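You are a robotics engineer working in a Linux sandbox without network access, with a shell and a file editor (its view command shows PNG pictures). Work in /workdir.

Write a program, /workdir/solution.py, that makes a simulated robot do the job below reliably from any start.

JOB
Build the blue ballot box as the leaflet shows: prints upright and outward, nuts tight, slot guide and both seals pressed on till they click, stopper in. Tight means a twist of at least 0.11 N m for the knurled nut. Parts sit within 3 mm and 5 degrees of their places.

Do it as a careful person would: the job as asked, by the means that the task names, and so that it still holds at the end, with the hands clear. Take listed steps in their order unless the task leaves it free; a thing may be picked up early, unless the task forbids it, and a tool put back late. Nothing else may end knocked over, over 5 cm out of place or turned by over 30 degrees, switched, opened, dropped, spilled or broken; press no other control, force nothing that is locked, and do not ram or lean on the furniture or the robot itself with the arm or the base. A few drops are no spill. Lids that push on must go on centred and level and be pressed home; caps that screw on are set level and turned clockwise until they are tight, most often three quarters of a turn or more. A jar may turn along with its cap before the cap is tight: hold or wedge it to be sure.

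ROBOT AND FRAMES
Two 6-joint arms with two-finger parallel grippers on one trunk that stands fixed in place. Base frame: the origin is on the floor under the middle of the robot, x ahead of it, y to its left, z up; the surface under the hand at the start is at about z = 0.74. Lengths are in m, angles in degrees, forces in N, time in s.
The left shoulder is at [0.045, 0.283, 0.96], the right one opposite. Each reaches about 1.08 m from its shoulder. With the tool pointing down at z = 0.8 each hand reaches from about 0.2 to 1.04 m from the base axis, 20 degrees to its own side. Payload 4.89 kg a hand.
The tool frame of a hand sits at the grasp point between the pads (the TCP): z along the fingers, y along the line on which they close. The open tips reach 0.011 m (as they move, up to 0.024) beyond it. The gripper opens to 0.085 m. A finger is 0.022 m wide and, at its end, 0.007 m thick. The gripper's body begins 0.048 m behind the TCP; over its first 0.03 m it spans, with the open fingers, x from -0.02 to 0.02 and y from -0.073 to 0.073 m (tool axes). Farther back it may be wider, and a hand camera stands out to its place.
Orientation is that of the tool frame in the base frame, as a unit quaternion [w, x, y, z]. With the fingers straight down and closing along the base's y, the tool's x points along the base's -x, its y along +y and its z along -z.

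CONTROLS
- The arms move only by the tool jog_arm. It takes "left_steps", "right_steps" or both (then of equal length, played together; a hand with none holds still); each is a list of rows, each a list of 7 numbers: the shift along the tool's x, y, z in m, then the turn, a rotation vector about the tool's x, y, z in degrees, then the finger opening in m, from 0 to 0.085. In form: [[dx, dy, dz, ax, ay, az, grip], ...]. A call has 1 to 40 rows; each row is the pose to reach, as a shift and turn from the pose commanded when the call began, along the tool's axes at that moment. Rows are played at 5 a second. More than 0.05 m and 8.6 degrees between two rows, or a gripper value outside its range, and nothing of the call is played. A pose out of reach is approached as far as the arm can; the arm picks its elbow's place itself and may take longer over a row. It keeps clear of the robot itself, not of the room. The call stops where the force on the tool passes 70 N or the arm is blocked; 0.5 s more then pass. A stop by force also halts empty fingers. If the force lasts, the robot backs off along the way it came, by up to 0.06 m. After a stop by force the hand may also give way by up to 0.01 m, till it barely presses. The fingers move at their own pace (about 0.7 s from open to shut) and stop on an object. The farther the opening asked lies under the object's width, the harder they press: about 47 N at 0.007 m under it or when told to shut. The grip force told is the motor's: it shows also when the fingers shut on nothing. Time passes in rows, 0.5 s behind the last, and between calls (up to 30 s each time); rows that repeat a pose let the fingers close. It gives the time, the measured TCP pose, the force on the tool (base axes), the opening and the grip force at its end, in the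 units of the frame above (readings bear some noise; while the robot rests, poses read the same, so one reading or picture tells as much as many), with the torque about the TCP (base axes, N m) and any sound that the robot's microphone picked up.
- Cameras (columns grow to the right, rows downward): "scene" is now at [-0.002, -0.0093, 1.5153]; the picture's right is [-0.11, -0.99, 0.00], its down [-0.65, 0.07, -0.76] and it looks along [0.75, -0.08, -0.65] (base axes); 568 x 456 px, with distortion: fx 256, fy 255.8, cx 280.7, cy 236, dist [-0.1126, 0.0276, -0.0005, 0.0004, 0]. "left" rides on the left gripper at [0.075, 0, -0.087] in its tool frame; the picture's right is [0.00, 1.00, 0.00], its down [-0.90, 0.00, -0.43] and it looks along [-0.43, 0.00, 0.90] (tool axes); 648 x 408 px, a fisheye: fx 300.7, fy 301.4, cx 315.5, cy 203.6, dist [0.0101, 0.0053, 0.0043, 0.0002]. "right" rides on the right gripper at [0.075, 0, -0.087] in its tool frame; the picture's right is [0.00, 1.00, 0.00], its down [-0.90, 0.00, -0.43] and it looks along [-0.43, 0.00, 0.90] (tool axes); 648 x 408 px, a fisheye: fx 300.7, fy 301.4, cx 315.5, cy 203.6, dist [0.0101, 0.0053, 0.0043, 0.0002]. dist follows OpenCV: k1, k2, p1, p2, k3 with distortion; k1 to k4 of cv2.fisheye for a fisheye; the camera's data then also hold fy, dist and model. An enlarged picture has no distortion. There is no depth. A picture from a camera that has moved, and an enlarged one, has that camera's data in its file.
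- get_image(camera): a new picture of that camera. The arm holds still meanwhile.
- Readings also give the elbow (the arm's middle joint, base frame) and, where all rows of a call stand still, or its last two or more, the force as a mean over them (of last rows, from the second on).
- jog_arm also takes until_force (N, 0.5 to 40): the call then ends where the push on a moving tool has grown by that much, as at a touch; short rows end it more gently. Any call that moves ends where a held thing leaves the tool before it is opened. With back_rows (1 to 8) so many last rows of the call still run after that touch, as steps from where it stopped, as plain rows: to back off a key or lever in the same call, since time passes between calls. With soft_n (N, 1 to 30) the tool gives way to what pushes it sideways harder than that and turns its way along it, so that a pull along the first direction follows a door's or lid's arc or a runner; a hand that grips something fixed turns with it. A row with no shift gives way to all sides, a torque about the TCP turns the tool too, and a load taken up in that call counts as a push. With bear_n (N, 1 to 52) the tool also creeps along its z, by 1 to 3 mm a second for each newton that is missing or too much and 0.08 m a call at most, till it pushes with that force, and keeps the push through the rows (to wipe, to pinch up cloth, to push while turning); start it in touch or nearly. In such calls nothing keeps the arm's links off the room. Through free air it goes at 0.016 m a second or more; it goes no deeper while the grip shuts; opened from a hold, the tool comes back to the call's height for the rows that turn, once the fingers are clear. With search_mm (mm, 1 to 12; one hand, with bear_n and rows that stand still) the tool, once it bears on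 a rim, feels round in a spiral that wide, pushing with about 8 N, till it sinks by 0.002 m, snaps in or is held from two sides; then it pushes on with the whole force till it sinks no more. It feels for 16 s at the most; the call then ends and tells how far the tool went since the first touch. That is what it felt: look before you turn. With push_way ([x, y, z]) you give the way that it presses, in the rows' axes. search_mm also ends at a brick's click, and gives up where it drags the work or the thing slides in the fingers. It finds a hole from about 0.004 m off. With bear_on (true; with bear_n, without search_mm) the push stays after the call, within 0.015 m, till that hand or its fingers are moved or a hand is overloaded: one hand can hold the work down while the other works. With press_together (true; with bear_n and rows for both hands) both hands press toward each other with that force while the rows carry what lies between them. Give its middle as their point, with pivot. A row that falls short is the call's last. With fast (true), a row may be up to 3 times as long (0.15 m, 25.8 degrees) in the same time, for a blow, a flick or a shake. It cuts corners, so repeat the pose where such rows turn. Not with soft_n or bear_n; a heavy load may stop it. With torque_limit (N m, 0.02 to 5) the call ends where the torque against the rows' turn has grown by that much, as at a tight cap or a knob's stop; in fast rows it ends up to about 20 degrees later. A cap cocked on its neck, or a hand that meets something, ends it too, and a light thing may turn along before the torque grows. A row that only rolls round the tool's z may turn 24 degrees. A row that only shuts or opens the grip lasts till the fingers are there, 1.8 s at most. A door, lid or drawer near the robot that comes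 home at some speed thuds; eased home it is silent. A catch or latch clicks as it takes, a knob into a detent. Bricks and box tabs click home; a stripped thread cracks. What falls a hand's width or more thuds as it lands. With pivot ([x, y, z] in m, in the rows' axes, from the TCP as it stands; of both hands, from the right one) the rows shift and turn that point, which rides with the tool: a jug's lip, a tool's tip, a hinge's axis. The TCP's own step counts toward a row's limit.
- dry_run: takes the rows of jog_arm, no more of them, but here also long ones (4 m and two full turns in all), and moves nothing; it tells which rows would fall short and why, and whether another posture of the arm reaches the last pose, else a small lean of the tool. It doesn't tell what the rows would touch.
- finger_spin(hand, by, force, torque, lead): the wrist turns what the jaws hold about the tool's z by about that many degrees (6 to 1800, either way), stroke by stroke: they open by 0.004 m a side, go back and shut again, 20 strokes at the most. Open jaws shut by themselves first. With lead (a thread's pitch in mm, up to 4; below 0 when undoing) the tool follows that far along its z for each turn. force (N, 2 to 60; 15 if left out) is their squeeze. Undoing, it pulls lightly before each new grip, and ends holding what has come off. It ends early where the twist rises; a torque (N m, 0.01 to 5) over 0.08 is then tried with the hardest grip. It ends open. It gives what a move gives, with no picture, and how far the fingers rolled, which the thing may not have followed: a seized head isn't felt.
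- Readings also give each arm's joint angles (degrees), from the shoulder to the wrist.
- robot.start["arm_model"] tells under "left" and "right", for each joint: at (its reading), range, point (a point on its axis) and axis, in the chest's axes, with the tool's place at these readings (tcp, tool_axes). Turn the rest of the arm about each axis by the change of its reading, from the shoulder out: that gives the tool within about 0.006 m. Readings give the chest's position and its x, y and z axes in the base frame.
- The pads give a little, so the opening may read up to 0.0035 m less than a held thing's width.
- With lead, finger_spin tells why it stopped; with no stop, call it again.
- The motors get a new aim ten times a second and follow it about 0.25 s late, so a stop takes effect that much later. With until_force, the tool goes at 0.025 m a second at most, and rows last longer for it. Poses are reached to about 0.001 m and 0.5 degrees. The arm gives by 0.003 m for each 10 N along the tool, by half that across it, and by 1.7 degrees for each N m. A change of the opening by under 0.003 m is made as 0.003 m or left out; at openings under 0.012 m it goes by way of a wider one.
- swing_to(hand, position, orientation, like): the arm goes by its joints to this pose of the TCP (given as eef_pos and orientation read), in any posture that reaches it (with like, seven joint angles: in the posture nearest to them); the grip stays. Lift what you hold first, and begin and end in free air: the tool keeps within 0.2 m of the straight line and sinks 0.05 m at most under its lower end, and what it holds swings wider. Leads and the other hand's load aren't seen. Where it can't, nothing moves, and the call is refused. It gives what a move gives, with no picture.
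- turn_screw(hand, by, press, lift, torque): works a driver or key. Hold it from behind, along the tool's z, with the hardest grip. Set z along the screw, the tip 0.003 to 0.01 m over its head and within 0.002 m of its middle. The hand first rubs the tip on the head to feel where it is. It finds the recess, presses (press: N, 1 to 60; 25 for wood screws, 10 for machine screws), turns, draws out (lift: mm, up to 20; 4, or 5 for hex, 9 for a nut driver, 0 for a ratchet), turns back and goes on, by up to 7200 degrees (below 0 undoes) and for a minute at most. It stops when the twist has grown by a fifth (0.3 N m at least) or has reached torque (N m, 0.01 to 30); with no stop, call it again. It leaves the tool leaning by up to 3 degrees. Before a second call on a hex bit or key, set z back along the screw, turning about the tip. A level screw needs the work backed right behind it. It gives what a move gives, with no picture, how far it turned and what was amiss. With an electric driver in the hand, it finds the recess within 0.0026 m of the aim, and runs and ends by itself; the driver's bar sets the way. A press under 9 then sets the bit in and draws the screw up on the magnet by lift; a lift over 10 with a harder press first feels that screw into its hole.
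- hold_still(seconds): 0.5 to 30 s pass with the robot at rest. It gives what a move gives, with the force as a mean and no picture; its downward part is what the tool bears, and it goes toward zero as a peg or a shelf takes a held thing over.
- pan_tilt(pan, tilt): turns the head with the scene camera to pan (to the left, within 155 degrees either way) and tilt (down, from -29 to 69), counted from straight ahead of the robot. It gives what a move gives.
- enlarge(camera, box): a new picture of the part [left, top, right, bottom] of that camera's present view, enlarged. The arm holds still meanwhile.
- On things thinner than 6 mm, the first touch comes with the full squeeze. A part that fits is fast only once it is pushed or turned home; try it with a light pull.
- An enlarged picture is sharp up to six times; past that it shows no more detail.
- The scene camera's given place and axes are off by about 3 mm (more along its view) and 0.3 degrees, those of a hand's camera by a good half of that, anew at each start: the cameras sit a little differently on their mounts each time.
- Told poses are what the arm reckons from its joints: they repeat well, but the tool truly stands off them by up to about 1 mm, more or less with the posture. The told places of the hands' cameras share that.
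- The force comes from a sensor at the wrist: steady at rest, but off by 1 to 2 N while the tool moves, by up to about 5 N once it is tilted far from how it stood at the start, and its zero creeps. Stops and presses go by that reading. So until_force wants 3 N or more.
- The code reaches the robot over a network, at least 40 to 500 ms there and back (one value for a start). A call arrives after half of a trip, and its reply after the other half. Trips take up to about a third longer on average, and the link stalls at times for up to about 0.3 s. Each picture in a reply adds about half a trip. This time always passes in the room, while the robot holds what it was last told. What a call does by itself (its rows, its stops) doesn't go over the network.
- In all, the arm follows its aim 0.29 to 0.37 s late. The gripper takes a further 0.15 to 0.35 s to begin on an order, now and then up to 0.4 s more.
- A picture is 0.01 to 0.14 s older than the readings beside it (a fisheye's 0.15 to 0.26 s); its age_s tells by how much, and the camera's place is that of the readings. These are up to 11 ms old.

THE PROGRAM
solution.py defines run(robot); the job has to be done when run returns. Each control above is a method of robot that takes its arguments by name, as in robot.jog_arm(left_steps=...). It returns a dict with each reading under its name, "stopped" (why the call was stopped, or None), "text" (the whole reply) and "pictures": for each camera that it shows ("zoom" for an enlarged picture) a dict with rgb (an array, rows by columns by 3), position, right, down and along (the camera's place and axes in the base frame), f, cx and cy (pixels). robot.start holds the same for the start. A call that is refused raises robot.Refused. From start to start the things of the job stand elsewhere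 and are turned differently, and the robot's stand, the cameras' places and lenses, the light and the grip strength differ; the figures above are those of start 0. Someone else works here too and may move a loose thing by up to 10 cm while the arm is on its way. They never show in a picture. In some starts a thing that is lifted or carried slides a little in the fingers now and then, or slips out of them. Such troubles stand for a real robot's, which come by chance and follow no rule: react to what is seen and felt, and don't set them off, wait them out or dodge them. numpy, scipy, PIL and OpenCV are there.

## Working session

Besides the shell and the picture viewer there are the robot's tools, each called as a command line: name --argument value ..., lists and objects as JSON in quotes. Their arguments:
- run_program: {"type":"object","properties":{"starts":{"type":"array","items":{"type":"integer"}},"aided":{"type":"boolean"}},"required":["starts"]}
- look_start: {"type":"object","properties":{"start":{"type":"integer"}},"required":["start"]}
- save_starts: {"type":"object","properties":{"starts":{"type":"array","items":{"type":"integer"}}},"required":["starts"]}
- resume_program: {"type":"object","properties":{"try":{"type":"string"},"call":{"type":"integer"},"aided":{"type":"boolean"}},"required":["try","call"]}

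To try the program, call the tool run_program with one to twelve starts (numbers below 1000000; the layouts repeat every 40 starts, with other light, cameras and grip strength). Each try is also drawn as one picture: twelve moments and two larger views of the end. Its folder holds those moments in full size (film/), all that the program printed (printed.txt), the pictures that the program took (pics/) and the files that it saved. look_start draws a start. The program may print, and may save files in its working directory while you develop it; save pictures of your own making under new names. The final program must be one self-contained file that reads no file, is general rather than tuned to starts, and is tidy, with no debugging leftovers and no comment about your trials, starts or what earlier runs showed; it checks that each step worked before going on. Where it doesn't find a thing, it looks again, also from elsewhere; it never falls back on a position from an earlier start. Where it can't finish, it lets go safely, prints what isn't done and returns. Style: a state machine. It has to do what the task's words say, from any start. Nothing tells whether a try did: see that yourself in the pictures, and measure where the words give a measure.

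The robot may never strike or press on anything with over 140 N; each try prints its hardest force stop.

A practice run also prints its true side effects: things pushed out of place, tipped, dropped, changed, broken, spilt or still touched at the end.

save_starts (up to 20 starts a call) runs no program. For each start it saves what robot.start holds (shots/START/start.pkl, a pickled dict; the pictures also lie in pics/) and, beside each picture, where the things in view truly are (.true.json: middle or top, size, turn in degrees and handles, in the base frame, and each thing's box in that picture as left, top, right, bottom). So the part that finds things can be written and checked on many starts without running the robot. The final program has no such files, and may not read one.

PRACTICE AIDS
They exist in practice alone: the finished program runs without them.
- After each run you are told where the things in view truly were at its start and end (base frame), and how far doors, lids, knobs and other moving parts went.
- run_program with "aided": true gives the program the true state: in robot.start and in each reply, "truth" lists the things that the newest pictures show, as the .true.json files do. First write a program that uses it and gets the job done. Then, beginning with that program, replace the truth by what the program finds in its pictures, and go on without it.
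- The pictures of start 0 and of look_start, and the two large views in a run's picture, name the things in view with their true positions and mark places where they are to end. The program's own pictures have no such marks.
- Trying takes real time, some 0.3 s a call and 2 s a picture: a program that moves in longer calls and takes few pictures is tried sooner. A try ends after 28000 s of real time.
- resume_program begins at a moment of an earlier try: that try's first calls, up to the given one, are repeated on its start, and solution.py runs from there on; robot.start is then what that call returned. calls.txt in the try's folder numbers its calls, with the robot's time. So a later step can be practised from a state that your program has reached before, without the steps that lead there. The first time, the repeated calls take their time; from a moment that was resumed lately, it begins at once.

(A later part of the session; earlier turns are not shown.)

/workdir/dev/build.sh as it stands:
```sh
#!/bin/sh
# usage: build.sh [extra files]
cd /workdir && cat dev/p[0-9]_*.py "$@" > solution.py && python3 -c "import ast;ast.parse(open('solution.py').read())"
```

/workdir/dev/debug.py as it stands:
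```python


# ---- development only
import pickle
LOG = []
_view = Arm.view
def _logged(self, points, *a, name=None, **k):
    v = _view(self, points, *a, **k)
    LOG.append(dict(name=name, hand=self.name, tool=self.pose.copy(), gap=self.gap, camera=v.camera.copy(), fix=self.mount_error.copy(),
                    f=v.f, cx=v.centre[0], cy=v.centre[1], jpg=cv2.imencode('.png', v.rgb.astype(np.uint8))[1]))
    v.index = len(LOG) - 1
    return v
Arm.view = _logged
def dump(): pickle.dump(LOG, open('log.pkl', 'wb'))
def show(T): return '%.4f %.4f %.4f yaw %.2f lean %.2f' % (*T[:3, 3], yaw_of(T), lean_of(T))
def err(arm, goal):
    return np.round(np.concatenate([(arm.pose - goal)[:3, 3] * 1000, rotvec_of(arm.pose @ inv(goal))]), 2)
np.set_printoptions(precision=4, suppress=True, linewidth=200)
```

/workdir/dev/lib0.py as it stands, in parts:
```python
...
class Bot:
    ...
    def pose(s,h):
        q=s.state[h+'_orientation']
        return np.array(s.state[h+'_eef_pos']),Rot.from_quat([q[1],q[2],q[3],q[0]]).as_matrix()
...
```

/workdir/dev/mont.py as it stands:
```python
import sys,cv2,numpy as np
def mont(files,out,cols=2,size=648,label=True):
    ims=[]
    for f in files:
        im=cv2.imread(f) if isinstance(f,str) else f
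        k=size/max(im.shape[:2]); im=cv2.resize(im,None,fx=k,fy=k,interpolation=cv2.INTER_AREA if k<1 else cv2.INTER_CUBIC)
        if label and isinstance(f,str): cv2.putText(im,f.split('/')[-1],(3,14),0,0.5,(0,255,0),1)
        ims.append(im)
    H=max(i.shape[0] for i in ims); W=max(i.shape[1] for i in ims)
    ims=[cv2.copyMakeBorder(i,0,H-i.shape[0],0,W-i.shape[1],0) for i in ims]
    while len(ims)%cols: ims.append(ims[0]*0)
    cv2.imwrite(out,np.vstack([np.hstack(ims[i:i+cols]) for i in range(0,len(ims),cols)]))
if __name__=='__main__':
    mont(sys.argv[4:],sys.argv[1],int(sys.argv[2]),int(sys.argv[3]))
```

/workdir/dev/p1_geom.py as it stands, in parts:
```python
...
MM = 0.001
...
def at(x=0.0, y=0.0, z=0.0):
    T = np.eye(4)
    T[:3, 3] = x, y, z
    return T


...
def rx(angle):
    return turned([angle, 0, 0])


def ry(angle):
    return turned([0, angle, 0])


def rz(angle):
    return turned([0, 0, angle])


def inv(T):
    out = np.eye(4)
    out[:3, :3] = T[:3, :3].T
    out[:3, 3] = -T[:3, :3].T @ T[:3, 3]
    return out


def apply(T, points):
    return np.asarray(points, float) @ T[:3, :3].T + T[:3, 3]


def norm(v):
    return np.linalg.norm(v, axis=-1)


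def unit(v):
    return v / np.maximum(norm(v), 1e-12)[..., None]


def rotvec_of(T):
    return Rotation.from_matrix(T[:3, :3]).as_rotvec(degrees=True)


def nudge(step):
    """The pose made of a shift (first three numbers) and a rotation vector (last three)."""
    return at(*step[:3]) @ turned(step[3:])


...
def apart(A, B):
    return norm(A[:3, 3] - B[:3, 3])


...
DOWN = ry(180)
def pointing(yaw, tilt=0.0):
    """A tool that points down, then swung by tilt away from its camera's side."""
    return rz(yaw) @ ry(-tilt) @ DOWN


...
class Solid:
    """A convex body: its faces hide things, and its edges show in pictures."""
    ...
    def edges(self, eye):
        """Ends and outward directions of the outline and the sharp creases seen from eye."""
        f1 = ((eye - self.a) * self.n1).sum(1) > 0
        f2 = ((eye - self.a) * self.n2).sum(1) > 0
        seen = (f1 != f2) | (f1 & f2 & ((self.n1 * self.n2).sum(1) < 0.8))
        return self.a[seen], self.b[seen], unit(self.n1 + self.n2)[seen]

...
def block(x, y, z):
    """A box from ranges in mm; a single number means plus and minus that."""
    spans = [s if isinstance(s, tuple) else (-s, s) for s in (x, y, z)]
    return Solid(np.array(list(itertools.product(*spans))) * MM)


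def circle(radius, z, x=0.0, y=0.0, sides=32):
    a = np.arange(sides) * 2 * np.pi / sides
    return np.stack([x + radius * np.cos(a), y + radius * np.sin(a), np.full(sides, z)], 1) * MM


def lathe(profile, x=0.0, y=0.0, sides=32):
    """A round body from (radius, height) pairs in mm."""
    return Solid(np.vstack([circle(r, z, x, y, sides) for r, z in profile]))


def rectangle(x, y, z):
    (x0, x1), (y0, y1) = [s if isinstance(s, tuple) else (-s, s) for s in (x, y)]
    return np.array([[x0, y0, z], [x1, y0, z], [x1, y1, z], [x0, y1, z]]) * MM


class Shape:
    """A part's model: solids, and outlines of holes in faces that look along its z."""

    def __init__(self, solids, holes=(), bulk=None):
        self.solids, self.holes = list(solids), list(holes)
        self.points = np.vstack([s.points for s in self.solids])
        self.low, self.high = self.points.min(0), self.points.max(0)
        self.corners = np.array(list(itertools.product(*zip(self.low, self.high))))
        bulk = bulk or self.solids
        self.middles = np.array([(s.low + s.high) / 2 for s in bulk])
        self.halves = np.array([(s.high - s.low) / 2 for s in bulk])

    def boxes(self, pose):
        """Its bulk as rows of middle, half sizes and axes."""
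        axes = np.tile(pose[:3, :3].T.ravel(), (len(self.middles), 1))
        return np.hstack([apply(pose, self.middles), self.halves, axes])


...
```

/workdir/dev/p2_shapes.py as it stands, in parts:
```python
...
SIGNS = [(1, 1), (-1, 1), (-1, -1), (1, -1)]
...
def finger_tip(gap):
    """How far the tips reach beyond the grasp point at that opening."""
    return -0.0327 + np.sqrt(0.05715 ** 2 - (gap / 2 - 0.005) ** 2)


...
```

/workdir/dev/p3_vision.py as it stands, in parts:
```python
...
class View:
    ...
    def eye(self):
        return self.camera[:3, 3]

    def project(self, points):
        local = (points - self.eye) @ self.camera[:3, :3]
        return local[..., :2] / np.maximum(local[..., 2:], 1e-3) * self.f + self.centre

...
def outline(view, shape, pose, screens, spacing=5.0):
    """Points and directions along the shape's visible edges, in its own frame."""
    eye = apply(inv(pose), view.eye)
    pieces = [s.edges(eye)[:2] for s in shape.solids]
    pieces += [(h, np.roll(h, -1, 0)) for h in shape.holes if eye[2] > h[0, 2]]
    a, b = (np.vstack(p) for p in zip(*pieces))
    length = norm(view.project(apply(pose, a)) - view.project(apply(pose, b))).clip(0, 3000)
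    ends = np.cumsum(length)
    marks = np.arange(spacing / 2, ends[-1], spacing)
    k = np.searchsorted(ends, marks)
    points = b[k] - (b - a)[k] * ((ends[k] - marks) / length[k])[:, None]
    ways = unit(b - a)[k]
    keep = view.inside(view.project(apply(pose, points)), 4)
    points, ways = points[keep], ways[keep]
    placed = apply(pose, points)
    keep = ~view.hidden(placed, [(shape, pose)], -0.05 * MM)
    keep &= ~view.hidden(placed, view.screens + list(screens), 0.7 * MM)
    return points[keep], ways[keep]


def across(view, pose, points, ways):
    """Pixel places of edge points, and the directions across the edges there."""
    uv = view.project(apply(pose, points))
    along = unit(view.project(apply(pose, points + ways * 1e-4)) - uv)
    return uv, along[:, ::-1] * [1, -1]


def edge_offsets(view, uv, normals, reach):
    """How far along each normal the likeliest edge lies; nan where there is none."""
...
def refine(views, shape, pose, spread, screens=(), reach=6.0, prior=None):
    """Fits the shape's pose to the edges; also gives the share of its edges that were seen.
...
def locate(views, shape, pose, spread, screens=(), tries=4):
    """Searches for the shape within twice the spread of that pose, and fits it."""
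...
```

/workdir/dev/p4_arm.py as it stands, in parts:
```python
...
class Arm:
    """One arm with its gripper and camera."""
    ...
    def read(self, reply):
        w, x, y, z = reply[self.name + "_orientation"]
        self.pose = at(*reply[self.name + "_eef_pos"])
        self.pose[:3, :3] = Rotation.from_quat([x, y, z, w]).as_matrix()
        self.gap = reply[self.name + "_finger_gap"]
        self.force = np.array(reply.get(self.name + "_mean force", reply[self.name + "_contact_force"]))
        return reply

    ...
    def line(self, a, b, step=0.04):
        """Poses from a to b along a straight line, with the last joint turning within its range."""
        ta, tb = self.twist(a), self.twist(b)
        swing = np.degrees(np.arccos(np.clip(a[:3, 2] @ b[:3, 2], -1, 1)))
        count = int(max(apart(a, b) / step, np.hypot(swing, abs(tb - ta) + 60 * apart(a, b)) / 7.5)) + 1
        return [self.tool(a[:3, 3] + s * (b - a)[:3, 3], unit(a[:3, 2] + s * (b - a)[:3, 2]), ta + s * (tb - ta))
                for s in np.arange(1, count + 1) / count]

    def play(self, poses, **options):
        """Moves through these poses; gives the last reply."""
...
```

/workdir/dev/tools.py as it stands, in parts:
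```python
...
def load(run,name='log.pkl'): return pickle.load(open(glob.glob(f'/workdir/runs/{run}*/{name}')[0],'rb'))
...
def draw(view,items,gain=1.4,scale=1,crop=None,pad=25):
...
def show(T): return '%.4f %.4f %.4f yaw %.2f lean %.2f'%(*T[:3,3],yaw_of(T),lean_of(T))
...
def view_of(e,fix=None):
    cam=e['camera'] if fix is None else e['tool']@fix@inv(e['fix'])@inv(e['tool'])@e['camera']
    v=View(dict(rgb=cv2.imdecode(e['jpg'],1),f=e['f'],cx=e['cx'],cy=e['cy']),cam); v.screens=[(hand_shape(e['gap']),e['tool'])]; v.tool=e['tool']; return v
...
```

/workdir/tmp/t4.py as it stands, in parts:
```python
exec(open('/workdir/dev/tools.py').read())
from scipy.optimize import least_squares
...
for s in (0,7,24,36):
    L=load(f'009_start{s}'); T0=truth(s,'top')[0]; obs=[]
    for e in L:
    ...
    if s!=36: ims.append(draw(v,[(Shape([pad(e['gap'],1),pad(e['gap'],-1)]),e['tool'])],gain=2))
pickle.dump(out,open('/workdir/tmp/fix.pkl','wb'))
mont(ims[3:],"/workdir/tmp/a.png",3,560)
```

View /workdir/tmp/a.png

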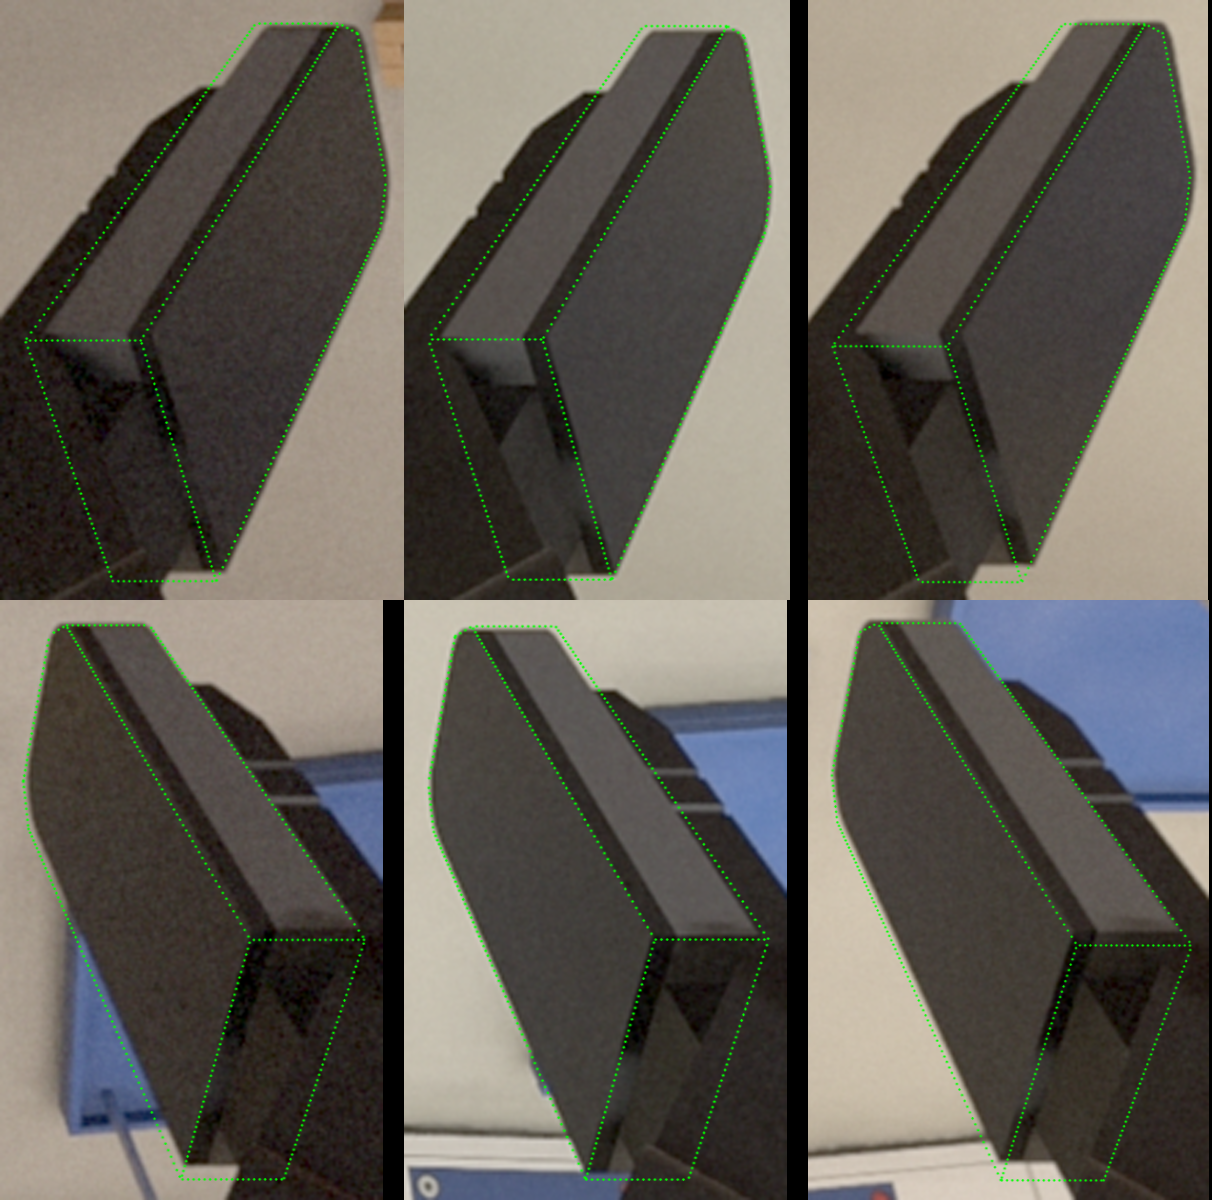

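```bash
cd /workdir && python3 - <<'E'
p='/workdir/dev/p1_geom.py'
s=open(p).read()
s=s.replace('''    """A part's model: solids, and outlines of holes in faces that look along its z."""

    def __init__(self, solids, holes=(), bulk=None):
        self.solids, self.holes = list(solids), list(holes)
        self.points = np.vstack([s.points for s in self.solids])''','''    """A part's model: solids, and further lines that show on it, such as the rims of holes."""

    def __init__(self, solids, lines=(), bulk=None):
        self.solids, self.lines = list(solids), list(lines)
        self.points = np.vstack([s.points for s in self.solids] + self.lines)''')
s=s.replace('''    a = np.arange(sides) * 2 * np.pi / sides
    return np.stack([x + radius * np.cos(a), y + radius * np.sin(a), np.full(sides, z)], 1) * MM''','''    a = np.linspace(0, 2 * np.pi, sides + 1)
    return np.stack([x + radius * np.cos(a), y + radius * np.sin(a), np.full_like(a, z)], 1) * MM''')
s=s.replace("circle(r, z, x, y, sides) for","circle(r, z, x, y, sides)[1:] for")
s=s.replace("[x1, y1, z], [x0, y1, z]])","[x1, y1, z], [x0, y1, z], [x0, y0, z]])")
open(p,'w').write(s)
p='/workdir/dev/p3_vision.py'
s=open(p).read()
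s=s.replace('''    pieces = [s.edges(eye)[:2] for s in shape.solids]
    pieces += [(h, np.roll(h, -1, 0)) for h in shape.holes if eye[2] > h[0, 2]]
''','''    pieces = [s.edges(eye) for s in shape.solids] + [(line[:-1], line[1:]) for line in shape.lines]
''')
open(p,'w').write(s)
p='/workdir/dev/p1_geom.py'
s=open(p).read()
s=s.replace('"""Ends and outward directions of the outline','"""The ends of the outline\'s edges').replace("return self.a[seen], self.b[seen], unit(self.n1 + self.n2)[seen]","return self.a[seen], self.b[seen]")
open(p,'w').write(s)
E
cat > tmp/t6.py <<'E'
exec(open('/workdir/dev/tools.py').read())
from scipy.optimize import least_squares
out=pickle.load(open('/workdir/tmp/fix.pkl','rb'))
def lines(q,gap):
    inner=gap/2/MM+q[0]; tip=finger_tip(gap)/MM+q[1]; w=11+q[2]; th=6.6+q[3]; c=1.2+q[4]; r=[]
    for s in(-1,1):
        r+=[np.array([(-w+q[5],s*inner,tip-34),(-w+q[5],s*inner,tip-4)]),np.array([(-7,s*inner,tip),(7,s*inner,tip)]),
            np.array([(w+q[5],s*(inner+1),tip-c),(w+q[5],s*(inner+5.5),tip-c)]),np.array([(w+q[5],s*(inner+th),tip-4),(w+q[5],s*(inner+th),tip-11)])]
    return [l*MM for l in r]
def calib(e,q,mount):
    v=view_of(e); v.screens=[]
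    sh=Shape([],[apply(inv(mount),l) for l in lines(q,e['gap'])])
    P,share=locate([v],sh,e['tool']@mount,[.002,.002,.003,.15,.15,.15])
    return v,sh,P,share
D=[]
q=np.zeros(6)
class Rb: pass
for it in range(2):
  D=[]
  for s in (0,7,24,36):
    L=load(f'009_start{s}'); Rb.start=pickle.load(open(f'/workdir/shots/{s}/start.pkl','rb'))
    for e in (L[1],L[-1],L[0]):
        mount=Arm(Rb,e['hand']).mount
        v,sh,P,share=calib(e,q,mount); fix=mount@inv(P)@e['tool']
        if it: print(s,e['hand'],e['gap'],'share %.2f'%share,(fix[:3,3]*1000).round(2),rotvec_of(fix).round(2),'| roll',((out[s][:3,3]*1000).round(2),rotvec_of(out[s]).round(2)) if e['hand']=='right' else '')
        A=[]
        for l in sh.lines:
            pts=l[0]+np.linspace(0,1,9)[:,None]*(l[1]-l[0]); uv,n=across(v,P,pts,np.tile(unit(l[1]-l[0]),(9,1))); o=edge_offsets(v,uv,n,3); A.append((uv+n*o[:,None],n))
        D.append((s,e,v,mount,A,inv(e['tool']@mount)@P))
  def res(x):
    r=[x[:6]*0.5]
    for k,(s,e,v,mount,A,_) in enumerate(D):
        d=x[6+6*k:12+6*k]; P=e['tool']@mount@nudge(d*[MM,MM,MM,1,1,1]); fix=mount@inv(P)@e['tool']
        for l,(g,n) in zip(lines(x[:6],e['gap']),A):
            pts=l[0]+np.linspace(0,1,9)[:,None]*(l[1]-l[0]); r.append(np.nan_to_num(((v.project(apply(P@inv(mount),pts))-g)*n).sum(1))/0.5)
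        r.append(d/[1.7,1.7,3,.15,.15,.15])
        if e['hand']=='right': r.append((fix-out[s])[:3,3]*1000/[.3,.3,.7])
    return np.concatenate(r)
  o=least_squares(res,np.concatenate([q]+[np.r_[d[5][:3,3]*1000,rotvec_of(d[5])] for d in D]),loss='soft_l1'); q=o.x[:6]; print('q',q.round(2),np.sqrt(np.mean(o.fun**2)))
E
python3 tmp/t6.py
```

```text
q [ -8.14 -18.09  -2.01  -1.58   0.09  14.6 ] 1.3689282458958942
0 right 0.0851 share 0.74 [ 0.31  1.57 -2.09] [-0.09 -0.   -0.  ] | roll (array([ 0.14,  2.24, -0.36]), array([-0.15, -0.12, -0.  ]))
0 right 0.0851 share 0.77 [ 0.17  1.83 -2.35] [-0.08 -0.03 -0.  ] | roll (array([ 0.14,  2.24, -0.36]), array([-0.15, -0.12, -0.  ]))
0 left 0.0851 share 0.79 [-0.73  0.64  0.59] [ 0.05  0.01 -0.  ] | roll 
7 right 0.0851 share 0.70 [ 2.09  0.87 -0.2 ] [-0.04 -0.01  0.03] | roll (array([ 2.12,  0.99, -3.41]), array([-0.04, -0.2 ,  0.  ]))
7 right 0.0851 share 0.77 [ 1.89  0.89 -0.62] [-0.06 -0.05  0.04] | roll (array([ 2.12,  0.99, -3.41]), array([-0.04, -0.2 ,  0.  ]))
7 left 0.0851 share 0.81 [ 0.46  1.77 -3.33] [-0.09 -0.01  0.07] | roll 
24 right 0.0853 share 0.73 [ 0.75 -0.34 -0.52] [-0.04 -0.03 -0.  ] | roll (array([ 0.9 , -1.04,  1.06]), array([-0.15, -0.23, -0.01]))
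24 right 0.0853 share 0.74 [ 0.91 -0.27  2.77] [ 0.05 -0.01 -0.09] | roll (array([ 0.9 , -1.04,  1.06]), array([-0.15, -0.23, -0.01]))
24 left 0.0853 share 0.80 [-0.81  1.56 -2.74] [ 0.02 -0.07 -0.02] | roll 
36 right 0.0851 share 0.75 [ 0.04 -0.25  2.16] [ 0.05  0.01 -0.02] | roll (array([-0.37, -0.04,  3.72]), array([ 0.12, -0.05, -0.  ]))
36 right 0.0851 share 0.76 [-0.22 -0.04  4.89] [ 0.09 -0.01 -0.06] | roll (array([-0.37, -0.04,  3.72]), array([ 0.12, -0.05, -0.  ]))
36 left 0.0851 share 0.77 [-0.07  1.14 -1.17] [-0.03  0.02  0.03] | roll 
q [-0.46 -0.35 -0.27 -0.02 -0.53  0.9 ] 2.0513764596906037
```

```bash
cd /workdir && sed -i 's/if it: print/if 1: print/; s/r=\[x\[:6\]\*0.5\]/r=[x[:6]*[20,3,3,3,3,3]]/; s/,loss=.soft_l1.)/)/' tmp/t6.py && python3 tmp/t6.py
```

```text
0 right 0.0851 share 0.95 [-0.08  1.88 -0.77] [-0.19 -0.    0.11] | roll (array([ 0.14,  2.24, -0.36]), array([-0.15, -0.12, -0.  ]))
0 right 0.0851 share 0.90 [-0.22  2.1  -1.01] [-0.14 -0.01  0.07] | roll (array([ 0.14,  2.24, -0.36]), array([-0.15, -0.12, -0.  ]))
0 left 0.0851 share 0.72 [-0.99  0.71  0.41] [ 0.03 -0.01  0.  ] | roll 
7 right 0.0851 share 0.89 [ 2.14  0.91 -3.61] [-0.07 -0.01  0.05] | roll (array([ 2.12,  0.99, -3.41]), array([-0.04, -0.2 ,  0.  ]))
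7 right 0.0851 share 0.94 [ 1.95  0.94 -3.99] [-0.09 -0.02  0.08] | roll (array([ 2.12,  0.99, -3.41]), array([-0.04, -0.2 ,  0.  ]))
7 left 0.0851 share 0.95 [ 0.57  2.06 -4.28] [-0.04 -0.01  0.01] | roll 
24 right 0.0853 share 0.93 [ 0.5  -0.62 -0.38] [-0.03  0.   -0.01] | roll (array([ 0.9 , -1.04,  1.06]), array([-0.15, -0.23, -0.01]))
24 right 0.0853 share 0.92 [ 0.66 -0.58  0.25] [ 0.07  0.   -0.06] | roll (array([ 0.9 , -1.04,  1.06]), array([-0.15, -0.23, -0.01]))
24 left 0.0853 share 0.93 [-1.01  1.85 -2.62] [ 0.   -0.02 -0.04] | roll 
36 right 0.0851 share 0.86 [-0.5  -0.4   2.82] [ 0.05  0.   -0.02] | roll (array([-0.37, -0.04,  3.72]), array([ 0.12, -0.05, -0.  ]))
36 right 0.0851 share 0.87 [-0.74 -0.19  2.74] [ 0.13 -0.01 -0.07] | roll (array([-0.37, -0.04,  3.72]), array([ 0.12, -0.05, -0.  ]))
36 left 0.0851 share 0.89 [-0.08  1.23 -4.46] [ 0.02 -0.   -0.04] | roll 
q [-0.03  0.45  0.01 -0.22  0.06  0.29] 1.2919935048582358
0 right 0.0851 share 0.94 [ 0.16  1.88 -0.27] [-0.19  0.01  0.11] | roll (array([ 0.14,  2.24, -0.36]), array([-0.15, -0.12, -0.  ]))
0 right 0.0851 share 0.90 [-0.01  2.1  -0.5 ] [-0.14 -0.02  0.07] | roll (array([ 0.14,  2.24, -0.36]), array([-0.15, -0.12, -0.  ]))
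0 left 0.0851 share 0.92 [-0.75  0.72 -1.61] [ 0.01 -0.01  0.01] | roll 
7 right 0.0851 share 0.90 [ 2.37  0.91 -3.1 ] [-0.07 -0.01  0.05] | roll (array([ 2.12,  0.99, -3.41]), array([-0.04, -0.2 ,  0.  ]))
7 right 0.0851 share 0.94 [ 2.14  0.94 -3.49] [-0.09 -0.03  0.07] | roll (array([ 2.12,  0.99, -3.41]), array([-0.04, -0.2 ,  0.  ]))
7 left 0.0851 share 0.93 [ 0.81  2.03 -3.63] [-0.01 -0.   -0.04] | roll 
24 right 0.0853 share 0.93 [ 0.67 -0.62  0.12] [-0.03 -0.03 -0.  ] | roll (array([ 0.9 , -1.04,  1.06]), array([-0.15, -0.23, -0.01]))
24 right 0.0853 share 0.93 [ 0.85 -0.57  0.76] [ 0.07 -0.03 -0.05] | roll (array([ 0.9 , -1.04,  1.06]), array([-0.15, -0.23, -0.01]))
24 left 0.0853 share 0.94 [-0.83  1.85 -2.13] [ 0.   -0.05 -0.02] | roll 
36 right 0.0851 share 0.92 [-0.25 -0.4   3.32] [ 0.05  0.02 -0.02] | roll (array([-0.37, -0.04,  3.72]), array([ 0.12, -0.05, -0.  ]))
36 right 0.0851 share 0.93 [-0.49 -0.19  3.24] [ 0.13  0.01 -0.07] | roll (array([-0.37, -0.04,  3.72]), array([ 0.12, -0.05, -0.  ]))
36 left 0.0851 share 0.96 [ 0.16  1.23 -3.97] [ 0.02  0.01 -0.04] | roll 
q [-0.03  0.43 -0.   -0.22 -0.06  0.28] 1.1947702022846265
```

```bash
cd /workdir && python3 - <<'E'
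p='/workdir/dev/p2_shapes.py'
s=open(p).read()
s=s.replace("return -0.0327 +","return -0.0323 +")
s+='''

def pad_outlines(gap):
    """The edges of both pads that stand out against the table in the hand's own picture."""
    y, z = gap / 2 / MM, finger_tip(gap) / MM
    ends = [[(-10.7, y, z - 34), (-10.7, y, z - 4)], [(-7, y, z), (7, y, z)],
            [(11.3, y + 1, z - 1.15), (11.3, y + 5.5, z - 1.15)], [(11.3, y + 6.4, z - 4), (11.3, y + 6.4, z - 11)]]
    return [np.array(line) * [MM, s * MM, MM] for line in ends for s in (-1, 1)]
'''
open(p,'w').write(s)
p='/workdir/dev/p4_arm.py'
s=open(p).read()
s+='''
    def calibrate(self):
        """Finds how the camera truly sits from where the open fingers show; tells if it worked."""
        self.mount_error = np.eye(4)
        pads = Shape([], [apply(inv(self.mount), line) for line in pad_outlines(self.gap)])
        camera = self.pose @ self.mount
        view = self.view(apply(camera, pads.points))
        view.screens = []
        seen, share = locate([view], pads, camera, [2 * MM, 2 * MM, 3.5 * MM, 0.15, 0.15, 0.15], tries=8)
        self.mount_error = self.mount @ inv(seen) @ self.pose
        return share > 0.82
'''
open(p,'w').write(s)
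E
cat > dev/e7.py <<'E'

def run(robot):
    R, L = Arm(robot, 'right'), Arm(robot, 'left')
    def go(a, T, **k):
        r = a.play(a.line(a.aim, T, **k) + [T] * 2)
        if r['stopped'] or apart(a.pose, T) > 0.002: print(a.name, 'err', err(a, T), r['stopped'])
    def look(a, c, yaw, tilt, d, r, name):
        T = pointing(yaw, tilt); c = np.array(c)
        T[:3, 3] = c - (T @ a.mount @ rx(6))[:3, 2] * d - T[:3, :3] @ a.mount[:3, 3]
        go(a, at(*a.aim[:2, 3], 0.99) @ rz(0) @ np.block([[a.aim[:3, :3], np.zeros((3, 1))], [np.zeros((1, 3)), 1]]))
        H = T.copy(); H[2, 3] = 0.99; go(a, H); go(a, T)
        a.view(c + r * np.vstack([np.eye(3), -np.eye(3)]), margin=4, name=name)
    go(L, at(0.62, 0.3, 1.02) @ DOWN); print(L.calibrate())
    go(R, at(0.62, -0.4, 1.02) @ DOWN); print(R.calibrate())
    look(R, [0.702, -0.618, 0.749], 7, -15, 0.17, 0.055, 'stopper')
    look(R, [0.702, -0.618, 0.749], 97, 25, 0.17, 0.045, 'stopper')
    look(R, [0.702, -0.618, 0.749], 20, 30, 0.18, 0.055, 'stopper')
    look(R, [0.65, -0.573, 0.747], 20, 45, 0.19, 0.015, 'nut')
    look(R, [0.65, -0.573, 0.747], 0, -15, 0.15, 0.015, 'nut')
    look(R, [0.664, -0.506, 0.748], 0, 45, 0.19, 0.015, 'seal')
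    look(R, [0.731, -0.386, 0.749], 0, 48, 0.22, 0.06, 'guide')
    look(R, [0.731, -0.386, 0.749], 75, 48, 0.22, 0.04, 'guide')
    look(R, [0.731, -0.386, 0.749], 0, -15, 0.17, 0.06, 'guide')
    look(R, [0.887, -0.356, 0.755], 10, 35, 0.24, 0.06, 'top')
    look(R, [0.887, -0.356, 0.755], 80, 30, 0.24, 0.06, 'top')
    look(R, [0.781, -0.109, 0.80], 20, 35, 0.40, 0.125, 'base')
    look(R, [0.781, -0.109, 0.80], 20, -5, 0.36, 0.125, 'base')
    look(R, [0.716, -0.199, 0.87], 30, 35, 0.2, 0.03, 'tip')
    look(R, [0.716, -0.019, 0.87], 30, 35, 0.2, 0.03, 'tip')
    go(R, at(0.62, -0.4, 1.02) @ DOWN)
    look(L, [0.74, 0.27, 0.85], 5, 25, 0.18, 0.02, 'post')
    look(L, [0.74, 0.27, 0.85], 5, -20, 0.15, 0.02, 'post')
    look(L, [0.746, 0.187, 0.80], 5, 25, 0.3, 0.12, 'holder')
    look(L, [0.89, 0.14, 0.80], -87, 15, 0.3, 0.11, 'rack')
    look(L, [0.89, 0.14, 0.80], 0, 20, 0.3, 0.11, 'rack')
    look(L, [0.905, 0.223, 0.85], -20, 25, 0.2, 0.03, 'corner')
    dump()
E
dev/build.sh dev/debug.py dev/e7.py
```

```text
(no output)
```

run_program --starts '[36]'

```text
start 36: the program ran to its end; ended at 168 s after 89 calls; force stops 0; side effects: none; picture: runs/010_start36/film.png
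truly, at the start (base frame, m): ballot box base middle [0.781, -0.109, 0.816], turned -90.0 degrees; corner post middle [0.74, 0.27, 0.805], turned -85.0 degrees; corner post middle [0.744, 0.215, 0.805], turned -85.0 degrees; corner post middle [0.748, 0.159, 0.805], turned -85.0 degrees; corner post middle [0.753, 0.103, 0.805], turned -85.0 degrees; window panel middle [0.836, 0.137, 0.803], turned -87.0 degrees; window panel middle [0.872, 0.138, 0.803], turned -87.0 degrees; printed panel middle [0.908, 0.14, 0.803], turned -87.0 degrees; printed panel middle [0.944, 0.142, 0.803], turned -87.0 degrees; ballot box top plate middle [0.887, -0.356, 0.76], turned -87.0 degrees; slot stopper middle [0.702, -0.618, 0.749], turned 97.0 degrees; slot guide middle [0.731, -0.386, 0.749], turned -94.0 degrees; knurled nut middle [0.65, -0.573, 0.747], turned 95.0 degrees; red seal middle [0.852, -0.541, 0.748], turned -75.0 degrees; knurled nut middle [0.909, -0.174, 0.747], turned 165.0 degrees; red seal middle [0.664, -0.506, 0.748], turned -19.0 degrees
truly, at the end (base frame, m): ballot box base middle [0.781, -0.109, 0.816], turned -90.0 degrees; corner post middle [0.74, 0.27, 0.805], turned -85.0 degrees; corner post middle [0.744, 0.215, 0.805], turned -85.0 degrees; corner post middle [0.748, 0.159, 0.805], turned -85.0 degrees; corner post middle [0.753, 0.103, 0.805], turned -85.0 degrees; window panel middle [0.836, 0.137, 0.803], turned -87.0 degrees; window panel middle [0.872, 0.138, 0.803], turned -87.0 degrees; printed panel middle [0.908, 0.14, 0.803], turned -87.0 degrees; printed panel middle [0.944, 0.142, 0.803], turned -87.0 degrees; ballot box top plate middle [0.887, -0.356, 0.76], turned -87.0 degrees; slot stopper middle [0.702, -0.618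, 0.749], turned 97.0 degrees; slot guide middle [0.743, -0.315, 0.749], turned -95.0 degrees; knurled nut middle [0.65, -0.573, 0.747], turned 95.0 degrees; red seal middle [0.852, -0.541, 0.748], turned -75.0 degrees; red seal middle [0.664, -0.506, 0.748], turned -19.0 degrees; knurled nut middle [0.673, -0.285, 0.747], turned 24.0 degrees
True
True
```

```bash
cd /workdir && cat > tmp/t7.py <<'E'
exec(open('/workdir/dev/tools.py').read())
L=load('010_start36')
ims=[(255*(cv2.imdecode(e['jpg'],1)[...,::-1]/255.)**0.75).astype(np.uint8) for e in L]
for i,im in enumerate(ims): cv2.putText(im,str(i),(5,30),0,1,(0,255,0),2)
mont([ims[i] for i in (2,3,4,5,6,7,8,9,10,11,12,13,14,15,16,17,18,19,20,22)],'/workdir/tmp/a.png',5,390)
E
python3 tmp/t7.py
```

```text
(no output)
```

View /workdir/tmp/a.png

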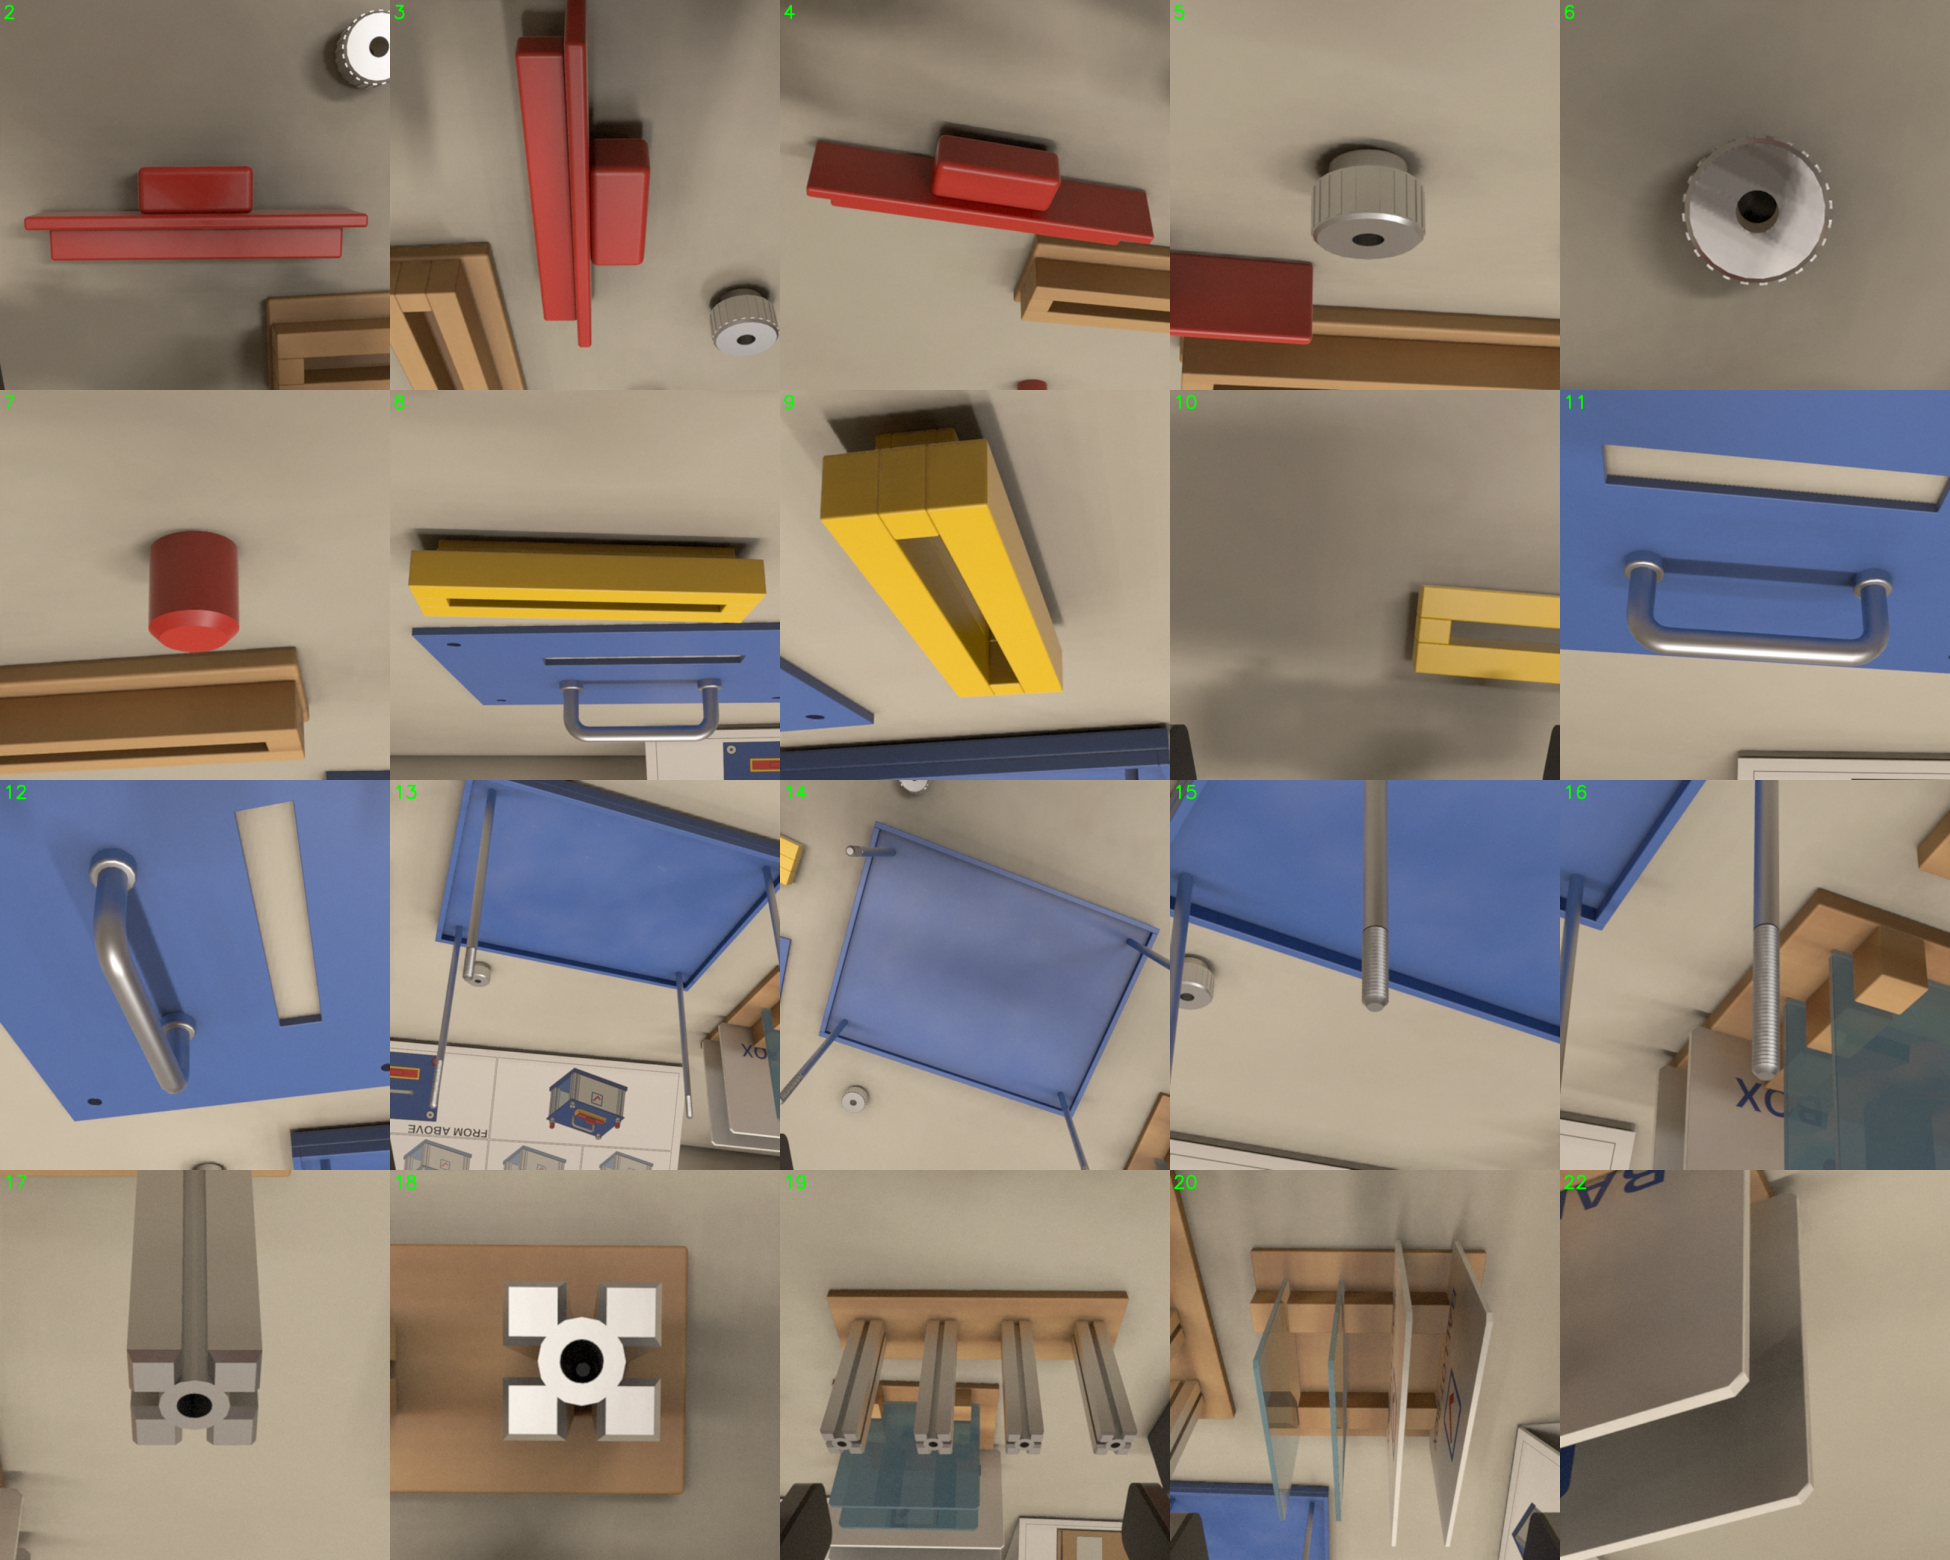

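```bash
cd /workdir && cat >> dev/tools.py <<'E'
def fit_dims(views,make,q0,pose,spread,reach=(6,5,3,2),qs=2.0,screens=()):
    from scipy.optimize import least_squares
    from scipy.spatial import cKDTree
    names=list(q0); q=np.array([q0[k] for k in names],float); spread=np.array(spread,float)
    mk=lambda q: make(**dict(zip(names,q)))
    P0=pose; pose,sh=locate(views,mk(q),pose,spread,screens); q00=q.copy()
    ds=np.zeros((len(views),3))
    for span in reach:
        G=[]
        for v,d in zip(views,ds):
            T=at(*d*MM)@pose; pts,ways=outline(v,mk(q),T,screens); uv,n=across(v,T,pts,ways); o=edge_offsets(v,uv,n,span); ok=np.isfinite(o)
            G.append((uv[ok]+n[ok]*o[ok,None],n[ok],uv[ok]))
        def res(x):
            s=mk(x[:len(q)]); P=pose@nudge(x[len(q):len(q)+6]*spread); r=[(x[:len(q)]-q00)/qs]
            off=inv(P0)@P; r.append(np.r_[off[:3,3],rotvec_of(off)]/spread)
            D=x[len(q)+6:].reshape(-1,3); r.append(D.ravel()/0.15)
            for v,(g,n,u0),d in zip(views,G,D):
                T=at(*d*MM)@P; eye=apply(inv(T),v.eye); pieces=[k.edges(eye) for k in s.solids]+[(l[:-1],l[1:]) for l in s.lines]
                a,b=(v.project(apply(T,np.vstack(p))) for p in zip(*pieces)); e=b-a; ln=norm(e)+1e-9; e=e/ln[:,None]
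                t=np.clip(((u0[:,None]-a)*e).sum(2),0,ln); foot=a+e*t[...,None]; dist=norm(u0[:,None]-foot)+20*np.abs(n@e.T); k=dist.argmin(1)
                m=e[k][:,::-1]*[1,-1]; m*=np.sign((m*n).sum(1))[:,None]; r.append(((a[k]-g)*m).sum(1)/(0.25*span)*0.5)
            return np.concatenate(r)
        o=least_squares(res,np.r_[q,np.zeros(6),ds.ravel()],loss='cauchy',f_scale=1.0,diff_step=None,x_scale=1.0,jac=lambda x:(lambda r0:np.stack([(res(x+0.02*d)-r0)/0.02 for d in np.eye(len(x))],1))(res(x)),max_nfev=8)
        q=o.x[:len(q)]; pose=pose@nudge(o.x[len(q):len(q)+6]*spread); ds=o.x[len(q)+6:].reshape(-1,3)
    print({k:round(float(x),2) for k,x in zip(names,q)},show(pose),'shares',[round(refine([v],mk(q),at(*d*MM)@pose,[1e-4]*3+[.01]*3,screens,2)[1],2) for v,d in zip(views,ds)],ds.round(2).tolist())
    return [draw(v,[(mk(q),at(*d*MM)@pose)],crop=True) for v,d in zip(views,ds)]
E
cat > tmp/t8.py <<'E'
exec(open('/workdir/dev/tools.py').read())
L=load('010_start36'); V=[view_of(e) for e in L]; ims=[]
flat=[.002,.002,.0003,.1,.1,1]
ims+=fit_dims([V[2],V[3],V[4]],lambda fx,fy,f0,f1,kx,ky,bx,by:Shape([block(fx,fy,(f0,f1)),block(kx,ky,(f1,28)),block(bx,by,(0,f0))]),
  dict(fx=50,fy=9,f0=10,f1=13,kx=17,ky=6,bx=43,by=3.5),at(.702,-.618,.749)@rz(97)@rx(-90)@at(0,0,-.014),[.002,.002,.002,8,.3,1])
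ims+=fit_dims([V[5],V[6]],lambda r,z0,z1,c,h:Shape([lathe([(r,z0),(r,z1)]),lathe([(c,0),(c,z0)])],[circle(h,z1)]),dict(r=10,z0=4,z1=14,c=7.5,h=2.8),at(.65,-.573,.74),flat)
ims+=fit_dims([V[7]],lambda r,z0,z1,c:Shape([lathe([(r,0),(r,z0),(c,z1)])]),dict(r=8,z0=15,z1=17,c=6),at(.664,-.506,.74),flat,qs=0.5)
ims+=fit_dims([V[8],V[9]],lambda x,y,z0,z1,sx,sy,hx,hy:Shape([block(x,y,(z0,z1)),block(sx,sy,(0,z0))],[rectangle(hx,hy,z1)]),dict(x=55,y=14,z0=8,z1=19,sx=50,sy=7.5,hx=44,hy=4),at(.731,-.386,.74)@rz(-94),flat)
def top(x,y,t,sx,sy,sw,h,hx,hy,hz,hr,lx,ry_):
    bar=Solid(apply(at(0,hy*MM,hz*MM)@ry(90),np.vstack([circle(hr,z,sides=16)[1:] for z in(-(lx-10),lx-10)])))
    return Shape([block(x,y,(0,t)),bar]+[lathe([(hr,t+5),(hr,hz-10)],s*lx,hy,16) for s in(-1,1)],[circle(h,t,a*hx,b*ry_) for a,b in SIGNS]+[rectangle(sx,(sy-sw,sy+sw),t)])
ims+=fit_dims([V[11],V[12],V[8]],top,dict(x=105.5,y=80.5,t=4,sx=50.5,sy=-32,sw=8,h=3.25,hx=90,hy=14,hz=35,hr=4.5,lx=40,ry_=65),at(.887,-.356,.74)@rz(-87),flat,qs=1)[:2]
mont(ims,'/workdir/tmp/a.png',4,450)
E
time python3 tmp/t8.py
```

```text
{'fx': 49.83, 'fy': 8.4, 'f0': 9.74, 'f1': 13.13, 'kx': 16.79, 'ky': 6.85, 'bx': 43.13, 'by': 3.13} 0.7168 -0.6185 0.7471 yaw 97.38 lean 92.98 shares [0.71, 0.8, 0.58] [[0.41, 0.27, -0.11], [0.11, -0.12, 0.33], [-0.11, 0.07, 0.26]]
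{'r': 10.07, 'z0': 4.5, 'z1': 14.42, 'c': 6.89, 'h': 2.78} 0.6488 -0.5734 0.7398 yaw -0.05 lean 0.02 shares [0.6, 0.33] [[-0.02, 0.01, -0.07], [0.0, 0.02, 0.03]]
{'r': 8.0, 'z0': 15.08, 'z1': 17.16, 'c': 6.03} 0.6649 -0.5063 0.7400 yaw 0.08 lean 0.04 shares [0.95] [[0.0, -0.0, 0.01]]
{'x': 55.04, 'y': 13.93, 'z0': 6.8, 'z1': 18.53, 'sx': 50.27, 'sy': 7.4, 'hx': 44.99, 'hy': 4.0} 0.7312 -0.3858 0.7406 yaw -93.61 lean 0.19 shares [0.97, 0.94] [[0.06, 0.04, -0.07], [-0.59, -0.04, 0.16]]
{'x': 105.53, 'y': 80.48, 't': 3.59, 'sx': 51.21, 'sy': -32.05, 'sw': 7.93, 'h': 3.14, 'hx': 90.08, 'hy': 14.13, 'hz': 34.46, 'hr': 4.54, 'lx': 40.03, 'ry_': 64.97} 0.8870 -0.3554 0.7407 yaw -87.20 lean 0.12 shares [0.86, 0.9, 0.93] [[-0.0, 0.01, 0.08], [0.02, 0.03, -0.3], [-0.02, -0.05, 0.02]]
real	0m32.373s
user	0m36.853s
sys	0m0.475s
```

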